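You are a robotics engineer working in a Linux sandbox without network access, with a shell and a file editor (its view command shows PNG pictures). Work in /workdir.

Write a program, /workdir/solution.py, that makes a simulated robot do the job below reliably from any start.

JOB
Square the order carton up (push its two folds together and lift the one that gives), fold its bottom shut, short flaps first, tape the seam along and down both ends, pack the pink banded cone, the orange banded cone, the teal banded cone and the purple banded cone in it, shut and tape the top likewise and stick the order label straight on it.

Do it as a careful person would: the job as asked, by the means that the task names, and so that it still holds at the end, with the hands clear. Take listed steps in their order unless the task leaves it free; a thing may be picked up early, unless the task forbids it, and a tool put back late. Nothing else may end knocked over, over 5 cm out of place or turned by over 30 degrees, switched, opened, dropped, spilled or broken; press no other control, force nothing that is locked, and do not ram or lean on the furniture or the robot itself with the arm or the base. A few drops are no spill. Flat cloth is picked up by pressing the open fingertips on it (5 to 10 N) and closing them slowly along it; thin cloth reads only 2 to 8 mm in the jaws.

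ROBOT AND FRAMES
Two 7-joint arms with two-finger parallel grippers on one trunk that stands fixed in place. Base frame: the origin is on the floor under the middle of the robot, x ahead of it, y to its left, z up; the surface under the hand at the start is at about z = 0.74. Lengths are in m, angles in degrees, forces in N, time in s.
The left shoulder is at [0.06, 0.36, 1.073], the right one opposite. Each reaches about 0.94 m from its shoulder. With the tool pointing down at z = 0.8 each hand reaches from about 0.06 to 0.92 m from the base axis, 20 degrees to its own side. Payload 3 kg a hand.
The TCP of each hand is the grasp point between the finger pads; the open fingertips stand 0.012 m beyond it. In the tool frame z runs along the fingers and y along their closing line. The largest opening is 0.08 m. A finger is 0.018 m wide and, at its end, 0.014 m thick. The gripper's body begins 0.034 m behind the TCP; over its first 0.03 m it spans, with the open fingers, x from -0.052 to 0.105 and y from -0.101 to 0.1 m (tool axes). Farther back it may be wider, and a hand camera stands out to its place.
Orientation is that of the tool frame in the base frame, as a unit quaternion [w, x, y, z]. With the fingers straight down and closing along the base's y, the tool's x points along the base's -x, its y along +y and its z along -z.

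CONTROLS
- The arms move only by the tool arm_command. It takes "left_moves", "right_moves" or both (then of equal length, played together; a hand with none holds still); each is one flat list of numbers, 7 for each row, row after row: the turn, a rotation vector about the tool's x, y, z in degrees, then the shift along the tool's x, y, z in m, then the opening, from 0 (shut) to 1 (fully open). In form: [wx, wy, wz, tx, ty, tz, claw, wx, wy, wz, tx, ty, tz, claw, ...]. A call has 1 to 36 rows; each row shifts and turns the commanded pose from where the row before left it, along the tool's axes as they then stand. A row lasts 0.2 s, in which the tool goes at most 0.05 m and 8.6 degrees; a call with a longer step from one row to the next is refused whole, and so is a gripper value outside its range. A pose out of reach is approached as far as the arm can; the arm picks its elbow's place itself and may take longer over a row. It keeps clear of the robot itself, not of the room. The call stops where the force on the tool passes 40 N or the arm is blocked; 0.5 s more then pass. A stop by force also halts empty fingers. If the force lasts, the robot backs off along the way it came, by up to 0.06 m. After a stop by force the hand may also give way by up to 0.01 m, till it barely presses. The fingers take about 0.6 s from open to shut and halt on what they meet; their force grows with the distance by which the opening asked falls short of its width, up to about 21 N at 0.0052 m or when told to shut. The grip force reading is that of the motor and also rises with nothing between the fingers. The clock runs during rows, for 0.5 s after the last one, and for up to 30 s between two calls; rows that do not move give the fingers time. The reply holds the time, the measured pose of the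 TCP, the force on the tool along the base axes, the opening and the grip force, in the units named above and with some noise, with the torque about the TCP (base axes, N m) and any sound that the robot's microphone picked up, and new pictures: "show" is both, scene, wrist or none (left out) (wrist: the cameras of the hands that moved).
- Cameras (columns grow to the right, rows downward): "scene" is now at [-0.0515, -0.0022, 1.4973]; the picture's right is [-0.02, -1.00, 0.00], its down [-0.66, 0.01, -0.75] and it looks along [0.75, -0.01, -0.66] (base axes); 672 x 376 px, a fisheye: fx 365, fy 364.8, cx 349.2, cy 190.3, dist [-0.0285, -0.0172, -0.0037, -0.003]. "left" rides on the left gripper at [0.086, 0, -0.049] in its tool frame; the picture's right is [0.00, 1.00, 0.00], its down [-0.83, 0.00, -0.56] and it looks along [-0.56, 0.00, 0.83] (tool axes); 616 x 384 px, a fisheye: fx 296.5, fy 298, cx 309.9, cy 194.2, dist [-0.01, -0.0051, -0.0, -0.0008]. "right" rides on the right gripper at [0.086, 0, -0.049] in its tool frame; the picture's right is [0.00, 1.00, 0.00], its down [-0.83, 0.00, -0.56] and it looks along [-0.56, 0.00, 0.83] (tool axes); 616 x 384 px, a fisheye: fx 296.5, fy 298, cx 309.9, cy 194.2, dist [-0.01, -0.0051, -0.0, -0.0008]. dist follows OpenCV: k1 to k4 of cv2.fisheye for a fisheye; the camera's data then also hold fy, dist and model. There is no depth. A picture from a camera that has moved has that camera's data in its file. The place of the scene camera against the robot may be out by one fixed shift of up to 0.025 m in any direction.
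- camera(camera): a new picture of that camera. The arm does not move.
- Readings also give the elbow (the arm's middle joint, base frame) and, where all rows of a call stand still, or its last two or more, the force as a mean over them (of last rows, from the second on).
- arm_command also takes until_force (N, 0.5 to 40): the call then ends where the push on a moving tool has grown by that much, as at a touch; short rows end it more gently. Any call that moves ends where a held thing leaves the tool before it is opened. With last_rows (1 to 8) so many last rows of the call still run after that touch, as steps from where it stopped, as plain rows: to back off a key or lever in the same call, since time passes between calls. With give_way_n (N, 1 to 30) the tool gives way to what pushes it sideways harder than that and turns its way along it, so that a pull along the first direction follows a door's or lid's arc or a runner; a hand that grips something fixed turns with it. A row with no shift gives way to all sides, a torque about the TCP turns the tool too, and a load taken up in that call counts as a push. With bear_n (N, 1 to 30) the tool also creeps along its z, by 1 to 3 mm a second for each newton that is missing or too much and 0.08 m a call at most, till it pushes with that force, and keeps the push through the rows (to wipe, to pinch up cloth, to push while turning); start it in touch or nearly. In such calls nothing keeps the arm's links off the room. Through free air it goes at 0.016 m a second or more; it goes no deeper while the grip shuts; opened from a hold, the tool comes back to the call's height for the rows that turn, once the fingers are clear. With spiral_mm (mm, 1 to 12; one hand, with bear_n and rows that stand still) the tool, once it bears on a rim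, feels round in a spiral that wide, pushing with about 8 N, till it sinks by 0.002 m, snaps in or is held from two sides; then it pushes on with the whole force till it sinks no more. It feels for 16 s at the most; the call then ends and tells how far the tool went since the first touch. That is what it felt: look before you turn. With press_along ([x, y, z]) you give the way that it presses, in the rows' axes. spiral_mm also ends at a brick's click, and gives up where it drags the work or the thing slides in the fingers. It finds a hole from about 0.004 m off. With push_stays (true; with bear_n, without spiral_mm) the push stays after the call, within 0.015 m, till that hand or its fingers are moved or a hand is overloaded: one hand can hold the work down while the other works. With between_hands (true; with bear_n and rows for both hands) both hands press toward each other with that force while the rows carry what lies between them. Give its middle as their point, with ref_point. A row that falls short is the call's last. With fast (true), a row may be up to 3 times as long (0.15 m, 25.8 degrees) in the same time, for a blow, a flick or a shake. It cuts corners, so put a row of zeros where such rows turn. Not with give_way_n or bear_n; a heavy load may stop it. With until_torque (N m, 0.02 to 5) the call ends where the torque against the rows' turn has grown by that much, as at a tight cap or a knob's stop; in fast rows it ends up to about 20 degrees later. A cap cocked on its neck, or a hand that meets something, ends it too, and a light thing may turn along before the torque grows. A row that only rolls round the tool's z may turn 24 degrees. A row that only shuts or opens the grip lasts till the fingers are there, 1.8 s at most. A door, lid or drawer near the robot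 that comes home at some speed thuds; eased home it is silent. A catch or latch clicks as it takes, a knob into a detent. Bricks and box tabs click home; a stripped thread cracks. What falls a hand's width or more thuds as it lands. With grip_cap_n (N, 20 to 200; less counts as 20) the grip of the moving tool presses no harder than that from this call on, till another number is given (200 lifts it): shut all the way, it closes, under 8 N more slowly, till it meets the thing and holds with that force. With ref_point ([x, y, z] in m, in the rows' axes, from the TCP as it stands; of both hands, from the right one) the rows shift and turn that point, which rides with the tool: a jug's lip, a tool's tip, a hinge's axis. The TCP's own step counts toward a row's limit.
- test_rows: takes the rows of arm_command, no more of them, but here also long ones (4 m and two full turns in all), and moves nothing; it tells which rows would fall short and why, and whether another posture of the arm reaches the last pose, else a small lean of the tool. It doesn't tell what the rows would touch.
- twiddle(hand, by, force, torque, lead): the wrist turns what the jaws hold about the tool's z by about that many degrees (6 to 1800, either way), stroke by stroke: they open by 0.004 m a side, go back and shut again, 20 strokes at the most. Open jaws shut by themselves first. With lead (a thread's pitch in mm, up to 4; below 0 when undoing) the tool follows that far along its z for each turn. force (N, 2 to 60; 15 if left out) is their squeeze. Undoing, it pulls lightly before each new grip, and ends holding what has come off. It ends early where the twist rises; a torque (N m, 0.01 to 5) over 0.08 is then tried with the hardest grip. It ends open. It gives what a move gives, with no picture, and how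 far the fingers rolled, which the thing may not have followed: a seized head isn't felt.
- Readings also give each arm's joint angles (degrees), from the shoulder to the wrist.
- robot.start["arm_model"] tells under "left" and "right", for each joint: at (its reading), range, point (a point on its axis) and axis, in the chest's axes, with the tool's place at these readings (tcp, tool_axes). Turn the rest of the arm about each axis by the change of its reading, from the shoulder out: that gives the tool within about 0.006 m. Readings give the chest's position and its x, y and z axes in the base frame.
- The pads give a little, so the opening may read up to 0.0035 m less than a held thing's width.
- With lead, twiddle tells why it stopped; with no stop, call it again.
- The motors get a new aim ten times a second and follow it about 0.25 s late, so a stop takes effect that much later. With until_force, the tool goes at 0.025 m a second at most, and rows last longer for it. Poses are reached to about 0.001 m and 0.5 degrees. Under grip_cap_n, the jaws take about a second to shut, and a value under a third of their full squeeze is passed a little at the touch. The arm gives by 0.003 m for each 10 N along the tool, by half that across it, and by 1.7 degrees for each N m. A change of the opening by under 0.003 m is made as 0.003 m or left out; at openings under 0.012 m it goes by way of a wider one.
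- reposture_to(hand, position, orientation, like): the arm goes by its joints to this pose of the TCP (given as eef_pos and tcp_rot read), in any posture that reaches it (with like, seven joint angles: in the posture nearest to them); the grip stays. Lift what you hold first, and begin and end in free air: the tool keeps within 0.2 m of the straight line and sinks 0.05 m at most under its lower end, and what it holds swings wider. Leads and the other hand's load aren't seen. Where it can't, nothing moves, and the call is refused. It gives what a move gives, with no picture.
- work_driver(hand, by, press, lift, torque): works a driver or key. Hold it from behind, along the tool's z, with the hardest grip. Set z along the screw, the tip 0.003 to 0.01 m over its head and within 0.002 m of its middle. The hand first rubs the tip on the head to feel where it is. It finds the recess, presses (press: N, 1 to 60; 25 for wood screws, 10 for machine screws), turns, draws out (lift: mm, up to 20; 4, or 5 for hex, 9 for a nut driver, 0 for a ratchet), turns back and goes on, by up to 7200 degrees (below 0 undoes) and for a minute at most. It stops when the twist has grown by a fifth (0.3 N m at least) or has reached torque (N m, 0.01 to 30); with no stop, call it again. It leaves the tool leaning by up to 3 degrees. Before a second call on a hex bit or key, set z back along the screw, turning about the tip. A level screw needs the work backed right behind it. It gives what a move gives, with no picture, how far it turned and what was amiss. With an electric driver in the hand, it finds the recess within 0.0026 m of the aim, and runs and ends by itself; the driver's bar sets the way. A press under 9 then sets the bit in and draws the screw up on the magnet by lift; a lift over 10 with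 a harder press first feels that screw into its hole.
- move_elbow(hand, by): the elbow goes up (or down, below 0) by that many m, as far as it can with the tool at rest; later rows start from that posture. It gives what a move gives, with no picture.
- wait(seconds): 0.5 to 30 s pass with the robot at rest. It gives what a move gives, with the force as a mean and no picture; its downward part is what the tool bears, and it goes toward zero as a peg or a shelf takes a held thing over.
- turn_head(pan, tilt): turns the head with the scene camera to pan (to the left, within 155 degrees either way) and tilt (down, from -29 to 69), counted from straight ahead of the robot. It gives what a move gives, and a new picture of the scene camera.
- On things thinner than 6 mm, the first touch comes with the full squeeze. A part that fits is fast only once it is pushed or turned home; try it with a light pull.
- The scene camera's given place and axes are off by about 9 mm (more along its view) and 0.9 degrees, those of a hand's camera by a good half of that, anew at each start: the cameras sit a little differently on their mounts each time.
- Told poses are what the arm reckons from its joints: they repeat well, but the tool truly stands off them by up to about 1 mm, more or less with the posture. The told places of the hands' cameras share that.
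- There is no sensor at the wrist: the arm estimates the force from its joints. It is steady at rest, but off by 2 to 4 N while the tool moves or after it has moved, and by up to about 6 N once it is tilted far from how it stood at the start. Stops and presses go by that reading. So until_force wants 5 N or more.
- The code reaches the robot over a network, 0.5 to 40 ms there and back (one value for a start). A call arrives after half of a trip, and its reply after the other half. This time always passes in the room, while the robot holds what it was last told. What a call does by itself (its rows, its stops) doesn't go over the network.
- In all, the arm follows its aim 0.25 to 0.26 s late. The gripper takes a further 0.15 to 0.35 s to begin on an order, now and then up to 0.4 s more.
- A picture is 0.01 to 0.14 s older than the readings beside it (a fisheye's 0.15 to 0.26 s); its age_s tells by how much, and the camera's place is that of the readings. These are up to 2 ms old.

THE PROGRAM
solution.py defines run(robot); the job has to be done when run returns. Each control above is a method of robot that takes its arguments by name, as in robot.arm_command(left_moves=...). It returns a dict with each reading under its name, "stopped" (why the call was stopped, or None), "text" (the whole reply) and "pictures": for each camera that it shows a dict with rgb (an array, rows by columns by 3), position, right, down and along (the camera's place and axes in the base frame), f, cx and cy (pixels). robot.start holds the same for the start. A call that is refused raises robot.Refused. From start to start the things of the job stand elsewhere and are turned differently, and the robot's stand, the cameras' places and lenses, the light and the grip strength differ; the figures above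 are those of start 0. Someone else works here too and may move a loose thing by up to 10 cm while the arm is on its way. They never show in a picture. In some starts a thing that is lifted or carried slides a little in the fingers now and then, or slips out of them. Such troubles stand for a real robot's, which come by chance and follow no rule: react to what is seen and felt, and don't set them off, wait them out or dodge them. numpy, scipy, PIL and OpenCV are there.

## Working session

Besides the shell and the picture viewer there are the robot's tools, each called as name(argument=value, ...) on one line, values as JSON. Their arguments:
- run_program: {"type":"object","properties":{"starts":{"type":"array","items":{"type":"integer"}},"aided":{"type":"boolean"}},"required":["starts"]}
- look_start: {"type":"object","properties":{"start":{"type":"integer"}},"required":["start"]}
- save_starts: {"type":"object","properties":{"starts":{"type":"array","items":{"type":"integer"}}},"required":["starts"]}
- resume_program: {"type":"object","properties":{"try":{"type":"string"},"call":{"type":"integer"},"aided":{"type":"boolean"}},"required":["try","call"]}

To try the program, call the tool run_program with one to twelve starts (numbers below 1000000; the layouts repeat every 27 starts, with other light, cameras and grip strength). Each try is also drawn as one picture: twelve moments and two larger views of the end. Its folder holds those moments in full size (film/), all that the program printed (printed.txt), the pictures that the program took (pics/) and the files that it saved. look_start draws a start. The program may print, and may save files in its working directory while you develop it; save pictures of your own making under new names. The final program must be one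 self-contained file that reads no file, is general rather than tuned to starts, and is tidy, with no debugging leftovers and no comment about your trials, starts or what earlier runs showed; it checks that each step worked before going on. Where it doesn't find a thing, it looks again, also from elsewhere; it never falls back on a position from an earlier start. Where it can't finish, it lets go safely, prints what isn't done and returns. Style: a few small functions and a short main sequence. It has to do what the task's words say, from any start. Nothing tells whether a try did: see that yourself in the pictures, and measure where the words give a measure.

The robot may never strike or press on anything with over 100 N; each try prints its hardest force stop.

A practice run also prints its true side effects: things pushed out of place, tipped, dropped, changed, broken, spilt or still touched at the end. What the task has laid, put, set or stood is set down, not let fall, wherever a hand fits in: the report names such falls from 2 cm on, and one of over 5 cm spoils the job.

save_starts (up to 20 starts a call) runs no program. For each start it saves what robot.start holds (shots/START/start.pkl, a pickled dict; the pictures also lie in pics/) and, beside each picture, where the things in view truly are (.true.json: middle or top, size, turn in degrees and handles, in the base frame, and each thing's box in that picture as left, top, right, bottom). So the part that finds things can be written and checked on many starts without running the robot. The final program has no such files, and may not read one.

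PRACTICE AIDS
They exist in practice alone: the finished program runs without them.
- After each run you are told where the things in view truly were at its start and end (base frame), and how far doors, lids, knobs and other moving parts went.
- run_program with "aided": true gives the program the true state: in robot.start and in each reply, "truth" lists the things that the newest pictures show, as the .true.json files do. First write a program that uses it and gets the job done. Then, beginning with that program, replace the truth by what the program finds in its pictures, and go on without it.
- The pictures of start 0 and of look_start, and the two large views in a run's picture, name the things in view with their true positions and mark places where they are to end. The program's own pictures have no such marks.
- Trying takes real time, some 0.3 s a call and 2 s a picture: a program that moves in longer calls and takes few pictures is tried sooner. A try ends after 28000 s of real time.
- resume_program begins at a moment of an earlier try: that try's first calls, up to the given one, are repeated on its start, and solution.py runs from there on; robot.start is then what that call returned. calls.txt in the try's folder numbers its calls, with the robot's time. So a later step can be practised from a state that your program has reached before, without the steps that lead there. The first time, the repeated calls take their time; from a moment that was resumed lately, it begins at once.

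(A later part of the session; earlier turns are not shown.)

```bash
cd /workdir; cat src/c_room.py src/d_paths.py
```

```text
# ---------------------------------------------------------------- the room

CONES = ("pink", "orange", "teal", "purple")
SEARCH = {"edge": (table_shape, (0.42, 0, 0), (0.18, 0, 0)), "leaflet": (leaflet_shape, (0.85, 0.1, 0), (0.22, 0.3, 25)),
          "gun": (gun_shape, (0.72, 0.3, 0), (0.25, 0.3, 40)), "label": (label_shape, (0.68, -0.1, 0), (0.27, 0.4, 45)),
          "carton": (lambda _: lying_shape(2), (0.6, 0.1, 0), (0.25, 0.3, 45)),
          **{colour: (cone_shape(colour), (0.6, -0.1, 0), (0.35, 0.65, 0)) for colour in CONES}}
BLOCKS = {"edge": [(-1, -0.025, -2, 2, -1, -0.04)], "leaflet": [(0, 0.3, -0.21, 0.21, -1, 0.268)],
          "gun": [(-0.295, -0.15, 0.01, 0.06, -1, 0.046), (-0.16, -0.05, 0.004, 0.114, -1, 0.058),
                  (-0.06, 0.012, -0.012, 0.04, -1, 0.058)],
          "label": [(-0.034, 0.086, -0.059, 0.059, -1, 0.076), (-0.057, 0, -0.038, 0.038, 0.065, 0.076)],
          "lane": [(-0.2, -0.04, -0.11, 0.06, -1, -0.04)],
          **{colour: [(-0.021, 0.021, -0.021, 0.021, -1, 0.095)] for colour in CONES}}
HAND = np.vstack([lattice((-0.01, 0.01), (-0.056, 0.056), TIP), lattice((-0.024, 0.024), np.linspace(-0.1, 0.1, 7), -0.034),
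                  lattice([-0.052], (-0.035, 0, 0.035), -0.045), lattice([0.086], (-0.025, 0.025), -0.049),
                  lattice([0.105], (-0.025, 0.025), -0.067), ring(-0.13 * Z, 0.05, 6), ring(-0.22 * Z, 0.06, 6)])


def clear_fit(fit):
    return fit.cover > 0.5 and fit.sharpness > 0.3


def swept(paths, body=HAND):
    return np.vstack([point + body @ axes.T for path in paths.values() for point, axes in path])


class Room:
    """Where each thing was last seen, and the search for places with room to work."""

    def __init__(self, bot):
        self.bot, self.spots, self.pictures, self.angle = bot, {}, [], 0

    def survey(self, shift):
        """Pictures of the whole table, from three sides with each hand, as (hand, camera's data)."""
        views, shots = {}, []
        for hand, side in SIDE.items():
            eyes = [((0.43, 0.25, 1.27), (0.64, 0.22), X), ((0.55, 0.42, 1.2), (0.58, 0.15), -Y * side),
                    ((0.5, 0.12, 1.16), (0.62, 0.32), X * 0.6 + Y * side * 0.8)]
            views[hand] = [view_pose((vec(*eye) + shift) * [1, side, 1], (vec(*target, TABLE) + shift) * [1, side, 1], down)
                           for eye, target, down in (eyes if side > 0 else [eyes[0], eyes[2], eyes[1]])]
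        self.bot.fly(views, claw=1)
        for poses in zip(*views.values()):
            self.bot.move(dict(zip(views, poses)))
            shots += [(hand, self.bot.picture(hand).data) for hand in SIDE]
        return shots

    def find_all(self):
        for shift in (vec(0, 0, 0), vec(0.08, 0.1, 0), vec(-0.04, 0.05, 0.03)):
            shots = self.survey(shift)
            if not self.spots:
                calibrate(self.bot, shots)
            pictures = [Picture(data, self.bot.mount[hand], self.bot.white[hand]) for hand, data in shots]
            fits = {name: locate(pictures, *search) for name, search in SEARCH.items() if name not in self.spots}
            self.spots.update({name: fit.spot for name, fit in fits.items() if clear_fit(fit)})
            if len(self.spots) == len(SEARCH):
                self.pictures = pictures
                return
        raise Failed("not found: " + ", ".join(set(SEARCH) - set(self.spots)))

    def look(self, name, shape, angles=(90, 90), hands=SIDE, reach=0.13):
        """Finds a thing anew about where it should be, from other sides too if it isn't plain to see."""
        guess, pictures = self.spots[name], []
        for back, aside in ((0.08, 0.22), (0.0, 0.3), (0.18, 0.16)):
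            self.bot.fly({hand: view_pose(vec(guess.x - back, guess.y + aside * SIDE[hand], 1.25),
                                          vec(guess.x + 0.06, guess.y, 0.85), X) for hand in hands})
            pictures += [self.bot.picture(hand) for hand in hands]
            fit = locate(pictures, shape, guess, (reach, reach, 40), angles)
            if clear_fit(fit):
                self.spots[name], self.pictures, self.angle = fit.spot, pictures, fit.angle
                return fit
        raise Failed("the " + name + " is not to be seen as it should be")

    def approach(self, name, hand, hover, shape=None):
        """Takes the hand to hover(spot) over a thing and follows it till it is seen to stay there."""
        shape = shape or SEARCH[name][0]
        for _ in range(5):
            spot = self.spots[name]
            self.bot.move({hand: hover(spot)})
            fit = locate([self.bot.picture(hand)], shape, spot, (0.12, 0.12, 0 if name in CONES else 30))
            if not clear_fit(fit):
                self.look(name, shape, hands=[hand], reach=0.25)
                self.bot.fly({hand: hover(self.spots[name])})
                continue
            self.spots[name] = fit.spot
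            if fit.spot.near(spot, 0.008, 4):
                return fit.spot
        raise Failed("the " + name + " doesn't stay in sight")

    def gaps(self, points, without=()):
        """For each block that stands on the table, how near the points (last axis but one) come to it."""
        gaps = []
        for name, blocks in BLOCKS.items():
            if name in self.spots and name not in without:
                s, t, z = np.moveaxis(self.spots[name].local(points).astype(np.float32), -1, 0)
                if name == "leaflet":
                    s = s - LEAFLET_SLOPE * np.maximum(z, 0)
                gaps += [reduce(np.maximum, (s0 - s, s - s1, t0 - t, t - t1, z0 - z, z - z1)).min(-1)
                         for s0, s1, t0, t1, z0, z1 in blocks]
        return np.array(gaps)

    def crowding(self, tries, body):
        """How tight it is for the body's points at each try: about 1 where something touches."""
        return np.exp(np.minimum(-self.gaps(spread_out(body, tries), CONES) / 0.009, 5)).sum(0)

    def strain(self, tries, paths):
        """How near the paths at each try come to the arms' reach, near or far: about 1 at its end."""
        cost = 0
        for hand, path in paths.items():
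            wrists = spread_out(np.array([point - 0.21 * axes[:, 2] for point, axes in path]), tries)
            reach = np.linalg.norm(wrists - self.bot.arms[hand].points[1], axis=-1)
            beyond = np.max([0.255 - reach, reach - 0.81, 0.17 - wrists[..., 0]], (0, 2))
            cost += np.exp(np.minimum(beyond / 0.015, 5))
        return cost

    def plan(self, need, wish, slid=None):
        """The spot near the wished one that best meets a need, and the cost of any spot; slid is pushed there."""
        body = np.unique(np.round(np.vstack([need.body, swept(need.paths)]) / 0.004), axis=0) * 0.004

        def cost(tries):
            total = self.crowding(tries, body) + self.strain(tries, need.paths)
            for part in () if slid is None else (0.25, 0.5, 0.75):
                total += self.crowding(tries * part + vec(*wish[:3], 0) * (1 - part), slid) / 3
            total += 0.3 * ((tries[:, 2] - np.mean(need.yaws)) / np.ptp(need.yaws) * 2) ** 4
            return total + np.linalg.norm((tries[:, :3] - wish[:3]) / [0.5, 0.5, 150], axis=1)

        best = anneal(lambda tries, _: -cost(tries), vec(0.38, -0.2, need.yaws[0], 0), vec(0.7, 0.21, need.yaws[1], 0), 4000)
        return Spot(*best[:3]), lambda spot: cost(vec(*spot[:3], 0)[None])[0]


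# ---------------------------------------------------------------- paths, each in the frame of the thing it works on

def slanted(way, degrees, x):
    """The tool's axes with the fingers along a level way, dipped by that much."""
    return frame(way * cos(degrees) - Z * sin(degrees), x)


def footprint(points):
    """Points all round a carton with these corners, below the table's top so that its edge counts too."""
    return np.vstack(outline(*points, points[0], piece=0.09)) * [1, 1, 0] - 0.05 * Z


def drag_paths(up):
    """Shut fingertips on both ends of the flat carton."""
    return pair(tip_pose(vec(0, 0.15, 0.014 + up), rot(X, 8) @ frame(-Z, Y)))


def fold_paths(angle, gap):
    """Fingertips against the folds of the lying carton that is opened by the angle.

    The fingers lean so that the left ones push only the lower sheet and the right ones only the upper."""
    def tip(side, t, z, lean):
        axes = rot(X, lean) @ frame(-Z, Y * side)
        return [tip_pose(vec(0, side * (t + gap), z) + 0.009 * axes[:, 0], axes)]

    palm = max(0, 0.039 - 0.06 * cos(angle) / sin(angle))
    height = 0.15 * sin(angle) + np.interp(angle, (10, 30, 55, 86), (0.002, -0.004, -0.005, -0.013))
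    return {"left": tip(1, 0.183, np.interp(angle, (2, 20), (-0.001, 0.001)), -6),
            "right": tip(-1, 0.033 + 0.15 * cos(angle) + 0.008 * sin(angle) + palm, height, np.interp(angle, (12, 45), (-8, 0)))}


def pinch_pose(angle, side, back=0.0, up=0.0):
    """The hand of that side at the upper bottom flap of the lying carton."""
    axes = slanted(X, 35, Y * side) @ rot(Y, 15)
    return vec(-0.117, 0.12 - 0.15 * cos(angle), 0.012 + 0.15 * sin(angle) + up) - back * axes[:, 2], axes


def stand_path(angle, side):
    point, axes = pinch_pose(angle, side)
    pivot = vec(0.135, point[1], 0)
    return [(pivot + rot(Y, turn) @ (point - pivot) - X * 0.2 * turn / 90 + Z * min(0.015, turn / 1000),
             rot(Y, turn * 55 / 90) @ axes) for turn in np.linspace(7.5, 90, 12)]


def diagonal(angle):
    """Half the standing carton's diagonal between its first folds, and its turn from the long walls."""
    corner = corners(angle, 0)[0]
    return np.linalg.norm(corner), np.degrees(np.arctan2(corner[1], corner[0]))


def corner_pose(angle, gap=0.0):
    """Shut fingertips on a fold of the standing carton, whose diagonal lies along t."""
    return tip_pose(vec(0, diagonal(angle)[0] + 0.002 + gap, 0.16), slanted(-Y, 12, Z))


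def clasp(height, gap, roll=0.0):
    """Fingertips on both long walls, nearly level so that their pads bear, with the hands rolled about t."""
    return {hand: [tip_pose(vec(0, (0.08 + gap) * side, height), rot(Y, roll) @ slanted(-Y * side, 7 * cos(roll), Z))]
            for hand, side in SIDE.items()}


def flap_pose(hinge, out, angle, radius, axes, face, gap=0.0, finger=0):
    """Fingertips on the outer (face 1) or inner (-1) side of a flap that is folded inward by that angle."""
    along, normal = Z * cos(angle) - out * sin(angle), (out * cos(angle) + Z * sin(angle)) * face
    gap += 0.002 + 0.009 * abs(normal @ axes[:, 0]) + 0.007 * abs(normal @ axes[:, 1])
    if face > 0:
        lean = np.degrees(np.arcsin(-axes[:, 2] @ out))
        gap += (FLAP - radius) * np.tan(np.radians(max(0, -angle - lean)))
    return tip_pose(hinge + radius * along + gap * normal + finger * 0.047 * axes[:, 1] * np.sign(axes[:, 1] @ out), axes)


def short_pose(top, angle, face, gap=0.0):
    axes = rot(Y, 5) @ frame(-Z, Y * cos(20) + X * sin(20))
    radius = np.interp(angle, (0, 90, 170), (0.058, 0.04, 0.033))
    return flap_pose(vec(0.107, 0, top - 0.004), X, angle, radius, axes, face, gap, finger=1)


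def long_pose(top, angle, face, gap=0.0):
    axes = slanted(-Y, 27 if face > 0 else 75, Y)
    return flap_pose(vec(0, 0.077, top), Y, angle, np.interp(angle, (0, 90), (0.058, 0.038)), axes, face, gap)


def pin_pose(top, s, t, heading, lean, up):
    """Fingertips on the shut flaps, pointing toward the heading."""
    way = rot(Z, heading) @ X
    return tip_pose(vec(s, t, top + 0.002 + 0.009 * sin(lean) + up), slanted(way, 90 - lean, -way))


ROLLER = vec(0.184, 0.034, 0)    # the tape gun's roller, from the grasp on its handle
HUB = vec(0.0772, -0.027, -0.0246)    # and the middle of its roll's upper face
PRYING = 0.00035                 # the jaws open by this for each degree that the handle is twisted between them
NEAR_END = [(-0.12, -depth, -3) for depth in (0.05, 0.03, 0.01)]    # the roller's places and leans on the end walls
FAR_END = [(0.12, -depth, 58) for depth in (0.012, 0.031, 0.05)]
DROOP = 14                       # the gun's weight turns it in the jaws, by up to twice this
GUN = np.vstack([ring(ROLLER + Z * z, 0.012, 4) for z in (-0.03, 0.03)] + [ring(vec(0.077, -0.026, z), 0.056) for z in (-0.03, 0.03)]
                + [lattice((-0.11, -0.06), (-0.012, 0.012), 0)]) @ rot(Y, DROOP)


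def roller_pose(top, s, z, lean, t=0.0, slide=0.0, droop=DROOP, pry=0.0):
    """The left hand with the gun's roller at s along the seam and z over it, the handle leaning forward.

    The gun has slid along the jaws, drooped between them and pried them apart by the last three."""
    axes = rot(Y, lean) @ frame(-Y, -Z)
    return vec(s, t, top + z) - axes @ (ROLLER + X * slide), axes @ rot(Z, pry) @ rot(Y, droop)


def handle_pose(up=0.0, ahead=0.0):
    """The left hand round the lying gun's handle."""
    return vec(ahead - 0.182, 0.033, 0.03 + up), frame(-Z, X)


def packing_poses(s, t):
    """The axes to take a cone with, and the pose that stands it there with the hand clear of the walls."""
    axes, lean = rot(X, 333 * t - 5) @ frame(-Z, -Y), rot(Y, -7 * np.sign(s))
    return axes, (vec(s, t, 0.008) + lean @ Z * 0.086, lean @ axes)


def label_pose(point, dip):
    return point, slanted(X, dip, -Y) @ rot(Y, 15)


def lay_path():
    """The label's near end, as the label is rolled down beside the seam."""
    steps = [(0.057 - 0.106 * cos(slope), 0.106 * sin(slope), dip) for slope, dip in ((44, 35), (36, 35), (28, 38), (20, 42))]
    return [label_pose(vec(s, -0.037, UPRIGHT + 0.002 + z), dip) for s, z, dip in steps + [(-0.043, 0.03, 48)]]


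Need = namedtuple("Need", "paths body yaws")   # what a step wants room for, and how the carton may be turned for it
BOX = footprint(corners(90, 0))
FLAT = np.vstack(rectangle((-0.135, 0.135), (-0.183, 0.183), 0) + [lattice((-0.06, 0.06), np.linspace(-0.12, 0.12, 4), 0)])
OPENING = Need(joined(fold_paths(2, 0.01), {"right": [pinch_pose(35, -1, 0.05)] + stand_path(35, -1)[::4]}),
               np.vstack([FLAT, lattice((-0.09, 0.09), (-0.07, 0.17), -0.05), vec(0, -0.18, -0.05)]), (-50, 28))
SQUARING = Need(pair(corner_pose(38, 0.04)), footprint(corners(38, 0)) @ rot(Z, 74).T, (-25, 5))
SQUARED = Need(pair(corner_pose(120, 0.06)), footprint(corners(90, 0)) @ rot(Z, 55).T, (-28, -20))
LABELLING = Need(joined({"right": lay_path()}, clasp(0.09, 0.02)), BOX, (-15, 25))
FLIPPING = Need(joined(clasp(0.08, 0.025), clasp(0.08, 0)), BOX, (-12, 20))


def sealing(top):
    first = 0 if top == INVERTED else -55
    gun = {"left": [roller_pose(top, *place) for place in ((-0.13, -0.05, -3), (-0.1, 0.01, 12), (0.125, -0.05, 58))]}
    flaps = pair(raised(short_pose(top, first / 2, 1, 0.012), 0.035), long_pose(top, first, 1, 0.015))
    return Need(joined(gun, flaps, clasp(0.117, 0.015, -180) if top == INVERTED else {}), np.vstack([BOX, swept(gun, GUN)]), (-4, 20))
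```

```bash
cd /workdir; cat src/e_steps.py
```

```text
# ---------------------------------------------------------------- the steps

BENCH = Spot(0.56, 0.06, 10)     # where both arms work best on the carton, if there is room


def must(condition, what):
    if not condition:
        raise Failed(what)


def attempts(what, count=3):
    """Tries to be left by a return or break once the step has worked."""
    yield from range(count)
    raise Failed(what)


def between(start, end, count):
    return [start.toward(end, part) for part in np.linspace(0, 1, count + 1)[1:]]


def lift_for(room, body, start, end):
    """How high a body must be carried from one spot to another."""
    tries = np.array([[*spot[:3], 0] for spot in between(start, end, 10)])
    return 0.025 if room.gaps(spread_out(body, tries), ["edge"]).min() > 0.012 else 0.092


def pick_cone(room, colour, height, choices, goal):
    """Takes a cone by its yarn, with the choice of the tool's axes that suits best, and lifts it."""
    bot = room.bot

    def tightness(axes):
        gap = room.gaps(start.at(z=height) + HAND @ axes.T, [colour, "edge"]).min()
        return np.exp(-min(gap, 0.02) / 0.009) + room.strain(vec(*start[:3], 0)[None], {"right": [(Z * 0.19, axes)]})[0]

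    for _ in attempts("the %s cone could not be taken" % colour, 4):
        start = room.spots[colour]
        axes = min(choices, key=lambda axes: round(tightness(axes), 1))
        bot.fly({"right": [(start.at(z=0.19), axes), (start.at(z=height), axes), (goal.at(z=0.2), axes)]}, claw=0.85)
        spot = room.approach(colour, "right", lambda spot: (spot.at(z=0.14), axes))
        if not spot.near(start, 0.03, 180) or not bot.move({"right": (spot.at(z=height), axes)}, until_force=7):
            continue
        if 0.025 < bot.grip("right", 0) < 0.045 and bot.shift({"right": Z * 0.115}) and bot.opening("right") > 0.025:
            return axes
        bot.grip("right", 0.85)


def put_cone(bot, pose, claw, height):
    """Carries the held cone at that height over its place and lowers it there; False if it was lost on the way."""
    over = raised(pose, height)
    up = raised(bot.aim["right"], over[0][2] - bot.aim["right"][0][2])
    held = bot.move({"right": [up, over, raised(pose, 0.03)]}) and bot.opening("right") > 0.025
    if held:
        bot.move({"right": raised(pose, -0.001)}, until_force=6)
    bot.grip("right", claw)
    bot.shift({"right": Z * height})
    return held


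def free_places(room):
    """Bare places on the table's right end, apart from each other."""
    grid, places = level_grid(TABLE, 0.01, (room.spots["edge"].x, 0.85), (-0.8, -0.3)), []
    bare = np.nan_to_num([picture.sample(grid, "wood") for picture in room.pictures]).max(0)
    free = (ndimage.distance_transform_edt(np.pad(blur(bare, 1) > 0.5, 1))[1:-1, 1:-1] > 5) & (grid[..., 1] < -0.46)
    for point in sorted(grid[free], key=lambda point: np.linalg.norm((point[:2] - (0.52, -0.47)) * (1, 1.5))):
        others = places + [room.spots[colour] for colour in CONES]
        if not any(other.near(Spot(*point[:2]), 0.105, 180) for other in others):
            places.append(Spot(*point[:2]))
    return places


def clear_bench(room):
    """Stands the cones aside, out of the way of the work on the carton."""
    choices = [rot(Z, turn) @ frame(-Z, -X) for turn in (0, 30, -30, 60, -60, 90, -90)]
    choices += [rot(Z, turn) @ slanted(X, 62, -X) for turn in (25, 0, 50)]
    places, colours = free_places(room), [colour for colour in CONES if room.spots[colour].y > -0.46]
    must(len(places) >= len(colours), "there is no room to stand the cones aside")
    for colour, place in zip(sorted(colours, key=lambda colour: room.spots[colour].x + room.spots[colour].y), places):
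        for _ in attempts("the %s cone could not be stood aside" % colour):
            axes = pick_cone(room, colour, 0.075, choices, place)
            if put_cone(room.bot, (place.at(z=0.075), axes), 0.85, 0.12):
                room.spots[colour] = place
                break


def slide_flat(room):
    """Slides the flat carton, under both hands' fingertips, to where its folds can be reached."""
    bot = room.bot
    for attempt in attempts("the flat carton could not be slid into the open", 6):
        spot = room.look("carton", SEARCH["carton"][0]).spot
        goal, cost = room.plan(OPENING, spot, FLAT)
        if cost(spot) < cost(goal) + 0.15 + 0.05 * attempt ** 2:
            return
        bot.fly(joined(spot.paths(drag_paths(0.1)), goal.paths(drag_paths(0))), claw=0)
        if bot.move(spot.paths(drag_paths(0)), step=0.03) and all(bot.press({hand: -Z}, 8, 2500, 0.02) for hand in SIDE):
            pressed = {hand: [(spot.local(bot.aim[hand][0]), path[0][1])] for hand, path in drag_paths(0).items()}
            bot.move(joined(*[place.paths(pressed) for place in between(spot, goal, 10)]), step=0.012, turn=3)
            room.spots["carton"] = goal


def open_out(room):
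    """Pushes the flat carton's folds together and lifts the right one, easing the push as the carton opens."""
    bot, angle = room.bot, 2
    for attempt in attempts("the carton would not open", 5):
        if angle < 8:
            slide_flat(room)
        spot = room.spots["carton"]
        ready, touch = spot.paths(fold_paths(angle, 0.01)), spot.paths(fold_paths(angle, 0))
        bot.fly(joined(above(ready, 0.12), ready, spot.paths(fold_paths(85, 0))), claw=1)
        bot.move(above(ready, 0.02))
        if bot.move(ready, step=0.005) and bot.move(touch, step=0.004) and \
                bot.press({"left": -spot.t, "right": spot.t}, np.interp(angle, (4, 15), (28 + attempt, 12)), 2900, 0.03):
            pressed = (bot.aim["right"][0] - touch["right"][0][0]) @ spot.t
            arc = [spot.paths(fold_paths(a, np.interp(a - angle, (6, 23), (-pressed, -0.007))))
                   for a in angle + (86 - angle) * np.linspace(0, 1, 25) ** 1.5]
            if bot.move(joined(*arc[:9]), step=0.002) and bot.move(joined(*arc[9:]), step=0.005):
                bot.move({"right": spot.paths(fold_paths(55, 0.012))["right"]}, step=0.008)
        bot.shift({hand: (spot.t * side + Z) * 0.02 for hand, side in SIDE.items()}, step=0.006)
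        angle = room.look("carton", lying_shape, (2, 60)).angle
        if angle > 24:
            return


def stand_up(room):
    """Takes the opened carton by a bottom flap and stands it bottom up where it is to be squared."""
    bot, angle = room.bot, room.angle
    wish = room.plan(sealing(INVERTED), BENCH)[0]
    goal = room.plan(SQUARING, Spot(wish.x, wish.y, -10))[0].shifted(turn=90 - diagonal(angle)[1])
    for _ in attempts("the opened carton could not be taken"):
        spot = room.spots["carton"]
        hand = "right" if spot.yaw < 40 * spot.y else "left"
        path = [spot.pose(pinch_pose(angle, SIDE[hand], *off)) for off in ((0.05, 0.09), (0.05, 0), (0, 0))]
        swing = [spot.pose(pose) for pose in stand_path(angle, SIDE[hand])]
        hanging = spot.shifted(-0.062 + 0.076 * sin(angle), 0.076 - 0.076 * cos(angle), 90)
        hold = hanging.local(swing[-1][0]) - Z * 0.015, rot(Z, -hanging.yaw) @ swing[-1][1]
        bot.fly({hand: path + swing[::3] + [place.pose(hold) for place in between(hanging, goal, 3)]}, claw=0.6)
        if bot.move({hand: path}, until_force=10) and 0.0015 < bot.grip(hand, 0) < 0.007:
            break
        bot.move({hand: path[::-1]}, claw=0.6)
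        angle = room.look("carton", lying_shape, (15, 60)).angle
    bot.move({hand: swing}, step=0.03)
    lift = lift_for(room, footprint(corners(angle, 0)), hanging, goal)
    bot.move({hand: [place.pose(raised(hold, lift)) for place in [hanging] + between(hanging, goal, 3)]}, step=0.03, turn=5)
    bot.move({hand: goal.pose(raised(hold, -0.002))}, until_force=6)
    bot.grip(hand, 0.5)
    bot.shift({hand: Z * 0.06})
    room.spots["carton"] = goal


def square_up(room):
    """Presses the standing carton's first folds together, past square, till it stays square by itself."""
    bot, past = room.bot, 138
    for attempt in attempts("the carton would not stay square", 5):
        spot, angle = room.look("carton", tube_shape(INVERTED), (20, 120))[:2]
        if angle > 83:
            return
        past += (88 - angle) * (attempt > 0)
        start = spot.shifted(turn=diagonal(angle)[1] - 90)
        end = room.plan(SQUARED, Spot(start.x, start.y, -28))[0]
        ready = pair(raised(corner_pose(angle, 0.04), 0.14), corner_pose(angle, 0.04))
        bot.fly(joined(start.paths(ready), end.paths(pair(corner_pose(125)))), claw=0)
        bot.move(start.paths(ready))
        bot.move(start.paths(pair(corner_pose(angle, 0.005))), step=0.015)
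        bot.move(start.paths(pair(corner_pose(70))), step=0.005)
        bot.move(start.paths(pair(corner_pose(120))), step=0.008)
        bot.move(joined(*[place.paths(pair(corner_pose(120))) for place in between(start, end, 4)]), step=0.02, turn=4)
        bot.move(end.paths(pair(corner_pose(past))), step=0.005)
        bot.move(end.paths(pair(corner_pose(80, 0.01), corner_pose(80, 0.04))), step=0.01)
        room.spots["carton"] = end.shifted(turn=90 - diagonal(90)[1])


def transport(room, goal, height, roll=0):
    """Clasps the carton by its long walls and sets it down at the goal; the hands start rolled by roll and end upright."""
    bot, spot = room.bot, room.spots["carton"]
    lift = max(lift_for(room, BOX, spot, goal), 0.1 * bool(roll))
    landing = INVERTED - height if roll else height
    ready = spot.paths(joined(clasp(0.32, 0.04, roll), clasp(height, 0.022, roll)))
    way = joined(*[place.paths(clasp(height + lift, -0.009, roll * (1 - n / 12)))
                   for n, place in enumerate([spot] + between(spot, goal, 12))])
    bot.fly(joined(ready, {hand: path[::3] for hand, path in way.items()}), claw=1)
    if bot.move(ready) and bot.move(spot.paths(clasp(height, -0.009, roll)), step=0.005):
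        bot.move(joined(way, goal.paths(clasp(landing + 0.025, -0.009))), step=0.02, turn=6)
        bot.move(goal.paths(clasp(landing - 0.003, -0.009)), until_force=7)
        room.spots["carton"] = goal
    bot.shift({hand: -0.03 * axes[:, 2] for hand, (_, axes) in bot.aim.items()}, step=0.006)


def carry(room, goal, top):
    """Takes the open carton by a long flap and sets it down at the goal."""
    bot, spot = room.bot, room.spots["carton"]
    hold, lift = (vec(0, -0.077, top + 0.057), frame(-Z, -X)), lift_for(room, BOX, spot, goal)
    bot.fly({"right": [spot.pose(raised(hold, 0.07)), goal.pose(hold)]}, claw=0.7)
    if bot.move({"right": spot.pose(hold)}, until_force=7) and 0.0015 < bot.grip("right", 0) < 0.007:
        bot.move({"right": [place.pose(raised(hold, lift)) for place in [spot] + between(spot, goal, 4)]}, step=0.02, turn=4)
        bot.move({"right": goal.pose(hold)}, until_force=6)
        room.spots["carton"] = goal
    bot.grip("right", 0.5)


def bring(room, need, shape, mover, wish=BENCH):
    """Finds the carton and, unless it stands well enough, has mover(goal) take it to where the need is met."""
    for _ in attempts("the carton could not be brought to a good place", 4):
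        spot = room.look("carton", shape, (-10, 90)).spot
        goal, cost = room.plan(need, wish)
        if cost(spot) < cost(goal) + 0.15:
            return spot
        mover(goal)
```

```bash
cd /workdir; cat src/f_seal.py src/g_main.py src/dbg.py src/t1.py
```

```text
PLACES = (0.02, 0.048), (-0.02, 0.016), (0.02, -0.016), (-0.02, -0.048)    # of the cones in the carton


def flap_angle(room, top, out, **options):
    """Finds the carton and how far its short or long upper flaps are folded inward."""
    return room.look("carton", flaps_shape(top, out), (-80, 110), **options).angle


def fold_short(room, top):
    """Folds the short flaps so far in that they stay level."""
    bot = room.bot
    for attempt in attempts("the short flaps would not stay folded", 4):
        angle, spot = flap_angle(room, top, X), room.spots["carton"]
        if angle > 85.5:
            return
        ready, most = short_pose(top, angle, 1, 0.012), 174 + 3 * attempt
        fold = [short_pose(top, a, 1) for a in [*np.linspace(angle, most, 15), most, most, most, 140, 120, 90]]
        bot.fly(spot.paths(pair(raised(ready, 0.035), ready, *fold[::4])), claw=1)
        if bot.move(spot.paths(pair(ready)), until_force=10):
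            bot.move(spot.paths(pair(*fold, raised(fold[-1], 0.1))), step=0.02)


def fold_long(room, top, angle):
    """Shuts the long flaps and leaves the right hand holding both of them down; False if they don't lie flat."""
    bot, spot = room.bot, room.spots["carton"]
    point, axes = long_pose(top, angle, 1, 0.015)
    fold = [long_pose(top, a, 1) for a in np.linspace(angle, 90, 12)] + [long_pose(top, 90, 1, -0.004)]
    across = [pin_pose(top, *place, 30, 0.002) for place in ((0, -0.039, 90), (0.045, -0.02, 100), (0.045, 0, 115))]
    bot.fly(spot.paths(joined(pair((point - 0.09 * axes[:, 2] + Z * 0.04, axes), *fold[::4]), {"right": across})), claw=1)
    if not (bot.move(spot.paths(pair((point, axes))), step=0.03) and bot.move(spot.paths(pair(*fold)), step=0.02)):
        return False
    bot.move(spot.paths({"left": [pin_pose(top, 0, 0.043, -90, 38, -0.008)], "right": across[:1]}), step=0.01)
    bot.move(spot.paths({"right": across[1:]}), step=0.01, turn=4)
    bot.move({"right": spot.pose(pin_pose(top, 0.045, 0, 115, 30, -0.011))}, step=0.005)
    bot.pinning = "right"
    bot.move(spot.paths({"left": [pin_pose(top, 0, t, -90, 38, up) for t, up in ((0.06, 0.03), (0.15, 0.12))]}))
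    return flap_angle(room, top, Y, hands=["left"], reach=0.03) > 70


def take_gun(room):
    bot, hover = room.bot, handle_pose(0.22, 0.09)
    for _ in attempts("the tape gun could not be taken"):
        bot.fly(room.spots["gun"].paths({"left": [hover, handle_pose()]}), claw=0.8)
        spot = room.approach("gun", "left", lambda spot: spot.pose(hover))
        bot.move({"left": spot.pose(handle_pose(0.05))})
        if bot.move({"left": spot.pose(handle_pose())}, until_force=8) and 0.018 < bot.grip("left", 0) < 0.026:
            bot.move({"left": spot.pose(handle_pose(0.1))}, step=0.02)
            if bot.move({"left": spot.pose(handle_pose(0.3))}) and bot.opening("left") > 0.018:
                return
        bot.grip("left", 0.8)


def gun_slip(bot):
    """How far the gun has slid and drooped in the left hand, as the camera there sees its roll of tape."""
    picture, (point, axes) = bot.picture("left"), bot.pose("left")

    def score(tries, size):
        turns = Rotation.from_euler("y", tries[:, 2:3], degrees=True).as_matrix() @ axes.T
        hubs, width = HUB + tries[:, None, :3] * [1, 1, 0], 0.0002 + 0.006 * size
        band, beside = (point + np.hstack([ring(hubs, 0.038 + way, 72), ring(hubs, 0.0535 - way, 72)]) @ turns
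                        for way in (width, -width))
        step = np.linalg.norm(picture.sample(band) - picture.sample(beside), axis=-1)
        marks = step / (step + 0.3) + picture.sample(band, "tape")
        return np.nansum(marks, 1) / (np.isfinite(marks).sum(1) + 5)

    best = anneal(score, vec(-0.03, -0.004, -5, 0), vec(0.03, 0.004, 35, 0), 2000)
    must(bot.opening("left") > 0.018 and score(best[None], 0.3)[0] > 0.8, "the tape gun is not in the hand")
    return {"slide": best[0], "droop": best[2]}


def put_gun(room):
    bot, spot = room.bot, room.spots["gun"]
    bot.fly(spot.paths({"left": [handle_pose(0.3), handle_pose()]}))
    ahead = -gun_slip(bot)["slide"]
    bot.move({"left": spot.pose(handle_pose(0.11, ahead))})
    bot.move({"left": spot.pose(handle_pose(0.001, ahead))}, step=0.01)
    bot.grip("left", 0.8)
    bot.shift({"left": Z * 0.1})


class Taping:
    """The tape gun in the left hand at the carton's upper seam."""

    def __init__(self, room, top):
        self.bot, self.spot, self.top = room.bot, room.spots["carton"], top
        self.grasp, self.shut, self.pry = gun_slip(self.bot), self.bot.opening("left"), 0

    def roll(self, *places, step=0.005, turn=8):
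        poses = [self.spot.pose(roller_pose(self.top, *place, **self.grasp, pry=self.pry)) for place in places]
        self.bot.heard = ""
        must(self.bot.move({"left": poses}, step=step, turn=turn) and self.bot.opening("left") > 0.018, "the tape run broke off")
        return self.bot.heard

    def along_wall(self, way, places, effort):
        """Twists the roller onto an end wall, a little harder wherever the tape is not heard to go on."""
        self.pry = (3.5 + effort) * way
        for place in places:
            for _ in range(3):
                if "rip" in self.roll(place):
                    break
                self.pry += 1.5 * way

    def onto_top(self):
        """Takes the roller over the near corner and finds the height at which it bears on the flaps."""
        self.roll((-0.12, 0.008, -3), (-0.117, 0.019, -3))
        self.pry = (self.bot.opening("left") - self.shut) / PRYING
        self.roll((-0.099, 0.019, -3))
        must(self.bot.press({"left": -Z}, 7.9, 2850, 0.022), "the roller found no carton")
        sunk = self.bot.aim["left"][0][2] - self.spot.z - roller_pose(self.top, 0, 0.01, -3, **self.grasp)[0][2]
        self.spot, self.pry = self.spot.shifted(z=sunk), (self.bot.opening("left") - self.shut) / PRYING


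def run_tape(room, top, effort):
    """Rolls tape up the near wall, along the seam and down the far wall, and cuts it by tipping the gun."""
    bot, spot = room.bot, room.spots["carton"]
    way_in = (-0.02, 0.06, 0, 0.16), (-0.06, 0.04, 0, 0.04), (-0.135, 0.03, -3), (-0.135, -0.05, -3)
    side_pin = [spot.pose(pin_pose(top, 0, -0.058, 90, 38, up)) for up in (0.02, -0.011)]
    bot.fly(spot.paths({"left": [roller_pose(top, *place) for place in (*way_in, (0, 0.01, 15), FAR_END[-1])]}))
    gun = Taping(room, top)
    gun.roll(*way_in, step=0.045)
    gun.along_wall(1, NEAR_END, effort)
    gun.onto_top()
    gun.roll((-0.075, 0.01, 5))
    bot.move({"right": [raised(bot.aim["right"], 0.025), side_pin[0]]})
    bot.move({"right": side_pin[1]}, step=0.01)
    gun.roll((0, 0.01, 12), (0.104, 0.009, 25), step=0.008)
    gun.roll((0.118, 0.014, 35), (0.129, 0.008, 47), (0.129, -0.012, 58))
    gun.along_wall(-1, FAR_END, effort)
    any("snap" in gun.roll((0.121, -0.05, lean), turn=3) for lean in (40, 35, 30))
    gun.roll((0.145, -0.05, 40))
    gun.roll((0.145, 0.05, 25), (0.02, 0.08, 0, 0.16), step=0.02)


def taped(room, pictures, points):
    """Whether the pictures show tape at all these points of the carton."""
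    seen = np.nan_to_num([picture.sample(room.spots["carton"].place(points), "tape") for picture in pictures])
    return seen.max(0).mean() > 0.85


def tape_on_top(room, top):
    return taped(room, room.pictures, lattice(np.linspace(-0.095, 0.095, 12), (-0.006, 0.006), top + 0.002))


def tape_down_end(room, top, end):
    """Whether the tape runs down the far (end 1) or near (-1) wall."""
    spot = room.spots["carton"]
    room.bot.fly({"left": spot.pose((vec(0.195 * end, 0.06, 0.31), frame(-Z, Y)))})
    leg = [vec(0.109 * end, t, top - depth) for t in (-0.006, 0.006) for depth in (0.012, 0.03, 0.048)]
    return taped(room, [room.bot.picture("left")], leg)


def seal(room, top):
    """Shuts and tapes the carton's upper end, short flaps first."""
    bot = room.bot
    for attempt in attempts("the seam could not be taped", 4):
        angle = flap_angle(room, top, Y)
        if angle < 30:
            fold_short(room, top)
        if fold_long(room, top, angle):
            take_gun(room)
            with suppress(Failed):
                run_tape(room, top, 4 * attempt)
            bot.pinning = None
            put_gun(room)
        bot.pinning = None
        room.look("carton", shut_shape(top))
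        if tape_on_top(room, top) and all(tape_down_end(room, top, end) for end in (-1, 1)):
            return


def turn_over(room):
    """Turns the carton bottom down, onto a place where its top can be sealed."""
    top = sealing(UPRIGHT)
    need = Need(joined(top.paths, FLIPPING.paths), top.body, top.yaws)
    for _ in attempts("the carton could not be turned over"):
        transport(room, room.plan(need, room.spots["carton"])[0], 0.117, -180)
        room.look("carton", tube_shape(UPRIGHT))
        if not tape_on_top(room, INVERTED):
            break
    bring(room, top, flaps_shape(UPRIGHT, Y), lambda goal: carry(room, goal, UPRIGHT), room.spots["carton"])


def splay(room):
    """Bends the top flaps outward, out of the packing hand's way."""
    bot, spot = room.bot, room.spots["carton"]
    for pose, most, rest in ((long_pose, -105, -50), (short_pose, -60, -20)):
        ready = pose(UPRIGHT, 0, -1, 0.008)
        bend = [pose(UPRIGHT, angle, -1) for angle in [*range(0, most - 1, -15), most + 20, rest]]
        bot.fly(spot.paths(pair(raised(ready, 0.07), *bend[::3])), claw=1)
        bot.move(spot.paths(pair(ready, *bend, raised(bend[-1], 0.08))), step=0.02)
    must(flap_angle(room, UPRIGHT, Y) < -35, "the top flaps would not stay open")


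def pack(room, colour, place):
    """Stands a cone at that place (s, t) in the carton."""
    bot, (axes, pose) = room.bot, packing_poses(*place)
    for _ in attempts("the %s cone could not be packed" % colour):
        spot = room.spots["carton"]
        pick_cone(room, colour, 0.086, [rot(Z, spot.yaw) @ axes], spot)
        if put_cone(bot, spot.pose(pose), 0.56, 0.21):
            del room.spots[colour]
            return


def take_label(room):
    """Peels the label off its feeder by the end that stands proud."""
    bot, end = room.bot, vec(-0.053, 0, 0.082)
    for _ in attempts("the label could not be taken"):
        path = [label_pose(end + off, 35) for off in (Z * 0.1 - X * 0.06, -X * 0.05, 0)]
        bot.fly(joined(room.spots["label"].paths({"right": path}), room.spots["carton"].paths({"right": lay_path()})), claw=0.4)
        spot = room.approach("label", "right", lambda spot: spot.pose(path[0]))
        bot.move({"right": spot.pose(path[1])})
        bot.move({"right": spot.pose(path[2])}, step=0.01)
        bot.grip("right", 0)
        bot.move({"right": [spot.pose(label_pose(end + (s, 0, z), 35)) for s, z in ((-0.01, 0.01), (-0.03, 0.05))]}, step=0.005)
        bot.move({"right": spot.pose(label_pose(end + (-0.05, 0, 0.19), 35))}, step=0.01)
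        if bot.opening("right") > 0.0002:
            return


def stick_label(room):
    """Rolls the label down on the carton's top, beside the tape, and presses it on."""
    bot = room.bot
    room.spots["lane"] = room.spots["label"]
    spot = bring(room, LABELLING, shut_shape(UPRIGHT), lambda goal: transport(room, goal, 0.09), room.spots["carton"])
    take_label(room)
    lay = lay_path()
    bot.move(spot.paths({"right": [raised(lay[0], 0.07), raised(lay[0], 0.02)]}), step=0.02, turn=4)
    bot.move(spot.paths({"right": lay}), step=0.005)
    bot.grip("right", 0.2)
    away = [label_pose(vec(s, -0.037, UPRIGHT + z), dip) for s, z, dip in ((-0.055, 0.036, 52), (-0.075, 0.042, 55), (-0.09, 0.062, 55))]
    bot.move(spot.paths({"right": away}), step=0.005)
    taps = [spot.pose(tip_pose(vec(s, -0.037, UPRIGHT + 0.004), frame(-Z, -Y))) for s in (0.04, 0, -0.04)]
    bot.move({"right": [spot.pose(raised(away[-1], 0.04)), raised(taps[0], 0.06)]}, claw=0)
    for tap in taps:
        bot.move({"right": [raised(bot.aim["right"], 0.02), raised(tap, 0.015), tap]}, step=0.01)
        bot.press({"right": -Z}, 10, 3300, 0.012)
    room.spots["label"] = spot.shifted(0, -0.037)
    stuck = room.look("label", stuck_shape).spot
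    must(stuck.near(room.spots["carton"].shifted(0, -0.037), 0.03, 6), "the label is not straight")


# ---------------------------------------------------------------- the job

def begin_bottom(room):
    """The short flaps keep the carton square while it is taken to where it can be taped."""
    fold_short(room, INVERTED)
    bring(room, sealing(INVERTED), flaps_shape(INVERTED, Y), lambda goal: carry(room, goal, INVERTED))


def pack_all(room):
    for colour, place in zip(CONES, PLACES):
        pack(room, colour, place)


def let_go(room):
    """Lays the gun down if it is in the hand, opens both hands and takes them up."""
    bot = room.bot
    bot.pinning = None
    with suppress(Failed):
        if bot.claw["left"] == 0 and bot.opening("left") > 0.018:
            put_gun(room)
    bot.shift(dict.fromkeys(SIDE, 0 * Z), claw=0.6)
    bot.clear()


STEPS = (("find the things", Room.find_all),
         ("stand the cones aside", clear_bench),
         ("open the carton out", open_out),
         ("stand it up", stand_up),
         ("square it", square_up),
         ("fold the short bottom flaps", begin_bottom),
         ("shut and tape the bottom", lambda room: seal(room, INVERTED)),
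         ("turn the carton over", turn_over),
         ("open its top wide", splay),
         ("pack the cones", pack_all),
         ("shut and tape the top", lambda room: seal(room, UPRIGHT)),
         ("stick the label on", stick_label))


def run(robot):
    room = Room(Bot(robot))
    for number, (_, step) in enumerate(STEPS):
        try:
            step(room)
        except (Failed, robot.Refused) as trouble:
            print("Stopped: %s. Not done: %s." % (trouble, ", ".join(name for name, _ in STEPS[number:])))
            break
    let_go(room)

# ---- debugging
import pickle, sys, time, os, traceback
np.set_printoptions(precision=4, suppress=True, linewidth=220)
TRUTH = {}; LOG = open('log.txt', 'w'); NPIC = [0]; NCALL = [0]
def log(*a): print(*a, file=LOG, flush=True)
def where(k=2):
    f = sys._getframe(k); names = []
    while f and f.f_code.co_name != 'run':
        if f.f_code.co_name not in ('call', 'dcall', 'move', 'shift', 'dmove', '<lambda>', '<listcomp>', '<dictcomp>', 'dev_run', 'dlocate', 'dplan', 'grip'): names.append(f.f_code.co_name)
        f = f.f_back
    return '/'.join(names[::-1][-2:])
_move, _call, _picture, _locate, _plan = Bot.move, Bot.call, Bot.picture, locate, Room.plan
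fmt = lambda s: '%.0f,%.0f,%.1f' % (s[0] * 1000, s[1] * 1000, s[2])
def note(rep):
    for t in rep.get('truth') or []:
        if isinstance(t, dict): TRUTH[t['name']] = t
def dcall(self, control, **a):
    NCALL[0] += 1
    try: r = _call(self, control, **a)
    except Exception as e: log('REFUSED', where(), control, str(e)[:150]); raise
    if control == 'reposture_to' and (self.reply['stopped'] or np.abs(np.subtract(a['like'], self.reply[a['hand'] + '_joint angles'])).max() > 25):
        log('  swing', a['hand'], np.round(a['like']), 'got', np.round(self.reply[a['hand'] + '_joint angles']), self.reply['stopped'] or '')
    return r
def dmove(self, paths, *a, **k):
    r = _move(self, paths, *a, **k); rep = self.reply; w = where(); s = '[%d %.0f] %s' % (NCALL[0], rep['clock'], w); bad = not r
    for h, path in paths.items():
        q, Q = path[-1] if isinstance(path, list) else path; p, R = self.pose(h)
        ang = np.degrees(np.linalg.norm(Rotation.from_matrix(R.T @ Q).as_rotvec()))
        s += ' | %s %s e%s a%.0f F%s o%.0f' % (h[0], ','.join('%.0f' % v for v in p * 1000), ','.join('%.0f' % v for v in (p - q) * 1000), ang, ','.join('%.0f' % v for v in self.force(h)), self.opening(h) * 1000)
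        if ('run_tape' in w or 'roll' in w) and h == 'left': s += ' T%.2f O%.1f' % (vec(*rep['left_torque']) @ R[:, 2], self.opening(h) * 1000)
        if ang > 4 or np.linalg.norm(p - q) > .015: s += ' !q' + ','.join('%.0f' % v for v in rep[h + '_joint angles']); bad = True
    heard = [l[:60] for l in rep['text'].split('\n') if l.startswith('heard')]
    if bad or heard or not ('fly' in w or 'clear' in w.split('/')[-1:] or 'survey' in w): log(s.replace('-0,', '0,').replace('-0 ', '0 '), ('STOP ' + rep['stopped'][:70]) if rep['stopped'] else '', *heard)
    return r
def dpicture(self, hand):
    self.call('wait', seconds=0.5); NCALL[0] += 1
    rep = self.robot.camera(camera=hand); data = rep['pictures'][hand]; TRUTH.clear(); note(rep); NPIC[0] += 1
    pickle.dump(dict(data=data, mount=self.mount[hand], white=self.white[hand], truth=dict(TRUTH), hand=hand), open('p%03d_%s_%s.pkl' % (NPIC[0], where().replace('/', '.'), hand), 'wb'))
    p = Picture(data, self.mount[hand], self.white[hand]); p.truth = dict(TRUTH); p.n = NPIC[0]; return p
def true_carton(T):
    P = {k: np.array(t['centre'] if 'wall' in n else t['pivot']) for k in ('left', 'right', 'front', 'back') for n, t in T.items() if n.startswith('order carton ' + k) and ('flap' in n or 'centre' in t)}
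    A = [unit(t['axis']) for n, t in T.items() if 'flap' in n and n.split()[2] in ('front', 'back')]
    C = [(P[a] + P[b]) / 2 for a, b in (('left', 'right'), ('front', 'back')) if a in P and b in P]
    return fmt([*C[-1][:2], (np.degrees(np.arctan2(A[0][1], A[0][0])) + 60) % 180 - 60]) if C and A else '?'
def dlocate(pictures, shape, guess, spread, angles=(0, 0)):
    f = _locate(pictures, shape, guess, spread, angles); T = {}
    for p in pictures: T.update(getattr(p, 'truth', {}))
    w = where(); c = 'carton' if any('card' == k for k in shape(0).patches) else ''
    log('  fit', w, [getattr(p, 'n', 0) for p in pictures if hasattr(p, 'n')], *shape(0).patches, fmt(f.spot), 'a%.0f c%.2f s%.2f' % f[1:], 'guess', fmt(guess), *(['true', true_carton(T), ' '.join('%s=%.0f' % (''.join(x[0] for x in n[13:].split()), t['now']) for n, t in sorted(T.items()) if 'now' in t and abs(t['now']) > 1.5)] if c and T else []))
    if hasattr(pictures[0], 'n'): pickle.dump(dict(pics=[p.n for p in pictures], lines=[f.spot.place(l) for l in shape(f.angle).lines], fit=(tuple(f.spot), *f[1:]), guess=tuple(guess), spread=spread, angles=angles, shape=(shape.__qualname__.split('.')[0], {k: c.cell_contents for k, c in zip(shape.__code__.co_freevars, shape.__closure__ or ()) if k in ('top', 'out')})), open('f%03d.pkl' % pictures[-1].n, 'wb'))
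    return f
def dplan(self, *a):
    s, c = _plan(self, *a); log('  plan', where(), fmt(s), 'cost %.2f here %.2f' % (c(s), c(self.spots['carton']))); return s, c
Bot.move, Bot.call, Bot.picture, locate, Room.plan = dmove, dcall, dpicture, dlocate, dplan
_slip = gun_slip
def gun_slip(bot):
    r = _slip(bot); log('  slip %.1f mm %.1f deg grip %.1f' % (r['slide'] * 1000, r['droop'], bot.reply['left_finger_force'])); return r
_taped = taped
def taped(room, pictures, points):
    r = _taped(room, pictures, points); P = room.spots['carton'].place(points)
    log('  taped', where(), [p.n for p in pictures], r, ''.join('%d' % min(9, v * 10) for v in np.nan_to_num([p.sample(P, 'tape') for p in pictures]).max(0)))
    pickle.dump((pictures[0].n, tuple(room.spots['carton']), points), open('tape%03d.pkl' % pictures[0].n, 'wb')); return r
_attempts = attempts; ONCE = []
def attempts(what, count=3):
    for k in _attempts(what, count):
        if k: log('AGAIN', what)
        if k and any(w in what for w in ONCE): raise Failed('debug stop')
        yield k
def dev_run(robot, steps, resume=None):
    """steps: list of (name, fn(room)); resume: (run folder, step name)"""
    if resume:
        st = pickle.load(open('/workdir/runs/%s/st_%s.pkl' % resume, 'rb')); start = dict(robot.start)
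        robot.start.update({k: v for k, v in pickle.load(open('/workdir/shots/0/start.pkl', 'rb')).items() if k not in start})
    bot = Bot(robot); room = Room(bot)
    if resume:
        bot.aim, bot.claw, bot.mount, bot.white, NCALL[0], NPIC[0] = st['bot']; room.spots = {k: Spot(*v) for k, v in st['spots'].items()}; room.__dict__.update(st['more'])
        steps = steps[[n for n, _ in steps].index(resume[1]):]
    for name, fn in steps:
        pickle.dump(dict(bot=(bot.aim, bot.claw, bot.mount, bot.white, NCALL[0], NPIC[0]), spots={k: tuple(v) for k, v in room.spots.items()}, more={k: v for k, v in room.__dict__.items() if k in ('angle',)}), open('st_%s.pkl' % name, 'wb'))
        log('=====', name, 'after call', NCALL[0])
        try: fn(room)
        except Exception as e: log(traceback.format_exc()[-500:]); print('FAILED', name, repr(e)[:100]); return
KEYS = 'find bench open stand square short bottom flip splay pack top label'.split()
STEPS = [(k, f) for k, (_, f) in zip(KEYS, STEPS)] + [('end', let_go)]
def run(robot): dev_run(robot, STEPS)
```

```bash
cd /workdir; ls runs | tail -12; cat /tmp/lg.sh /tmp/ev.sh /tmp/res.sh /tmp/dry.sh; cat /tmp/ed.py
```

```text
068_start103
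069_start101
070_start101
071_start101
071_start102
071_start103
072_start102
073_start102
074_start101
074_start103
074_start104
074_start105
#!/bin/bash
# lg.sh run [from-step] [lines]
f=$(ls -d /workdir/runs/$1*|head -1)/log.txt; sed -n "/===== ${2:-}/,\$p" $f | sed -E 's/^\[([0-9]+) [0-9]+\]/\1/; s/ a0 / /g; s/ o80//g; s/e-?[01],-?[01],-?[01] //g; s/ guess [^ ]+//; s/stopped in //; s/ +$//; s/^([0-9]+) [a-z_]+\/(fold_|run_t|take_|put_|pick_|transp)/\1 \2/' | cut -c1-170 | head -${3:-80}
#!/bin/bash
# ev.sh run [from]: only the events
/tmp/lg.sh $1 "${2:-}" 2000 | grep -E "=====|AGAIN|STOP|!q|REFUSED|swing|Failed|Error|slip|${3:-zzz}" | grep -vE "put_cone.*changed by|stand_up.*changed by" | cut -c1-${W:-150}
#!/bin/bash
# usage: res.sh steps-file run step   -> builds solution.py for a resume, prints the call number
cd /workdir; sed "s/dev_run(robot, STEPS)/dev_run(robot, STEPS, ('$2', '$3'))/" $1 > /tmp/t_res.py; ./mk.sh src/[a-z]_*.py src/dbg.py /tmp/t_res.py; grep "===== $3" runs/$2/log.txt
cd /workdir; (python3 /tmp/dry.py $1 $(seq 0 13) > /tmp/d1.txt 2>&1 ) & python3 /tmp/dry.py $1 $(seq 14 26) > /tmp/d2.txt 2>&1; wait; cat /tmp/d1.txt /tmp/d2.txt | grep -v '^ *$' | cut -c1-330
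def ed(f,*pairs):
    s=open('/workdir/src/'+f).read()
    for a,b in zip(pairs[::2],pairs[1::2]):
        assert s.count(a)==1,(s.count(a),a)
        s=s.replace(a,b)
    open('/workdir/src/'+f,'w').write(s)
def redef(f,name,new):
    import re
    s=open('/workdir/src/'+f).read(); m=re.search(r'^( *)def %s\(.*\n(?:(?:\1 .*)?\n)*'%name,s,re.M); assert m,name
    tail=m.group(0)[len(m.group(0).rstrip('\n')):]
    open('/workdir/src/'+f,'w').write(s[:m.start()]+new.strip('\n')+tail+s[m.end():])
```

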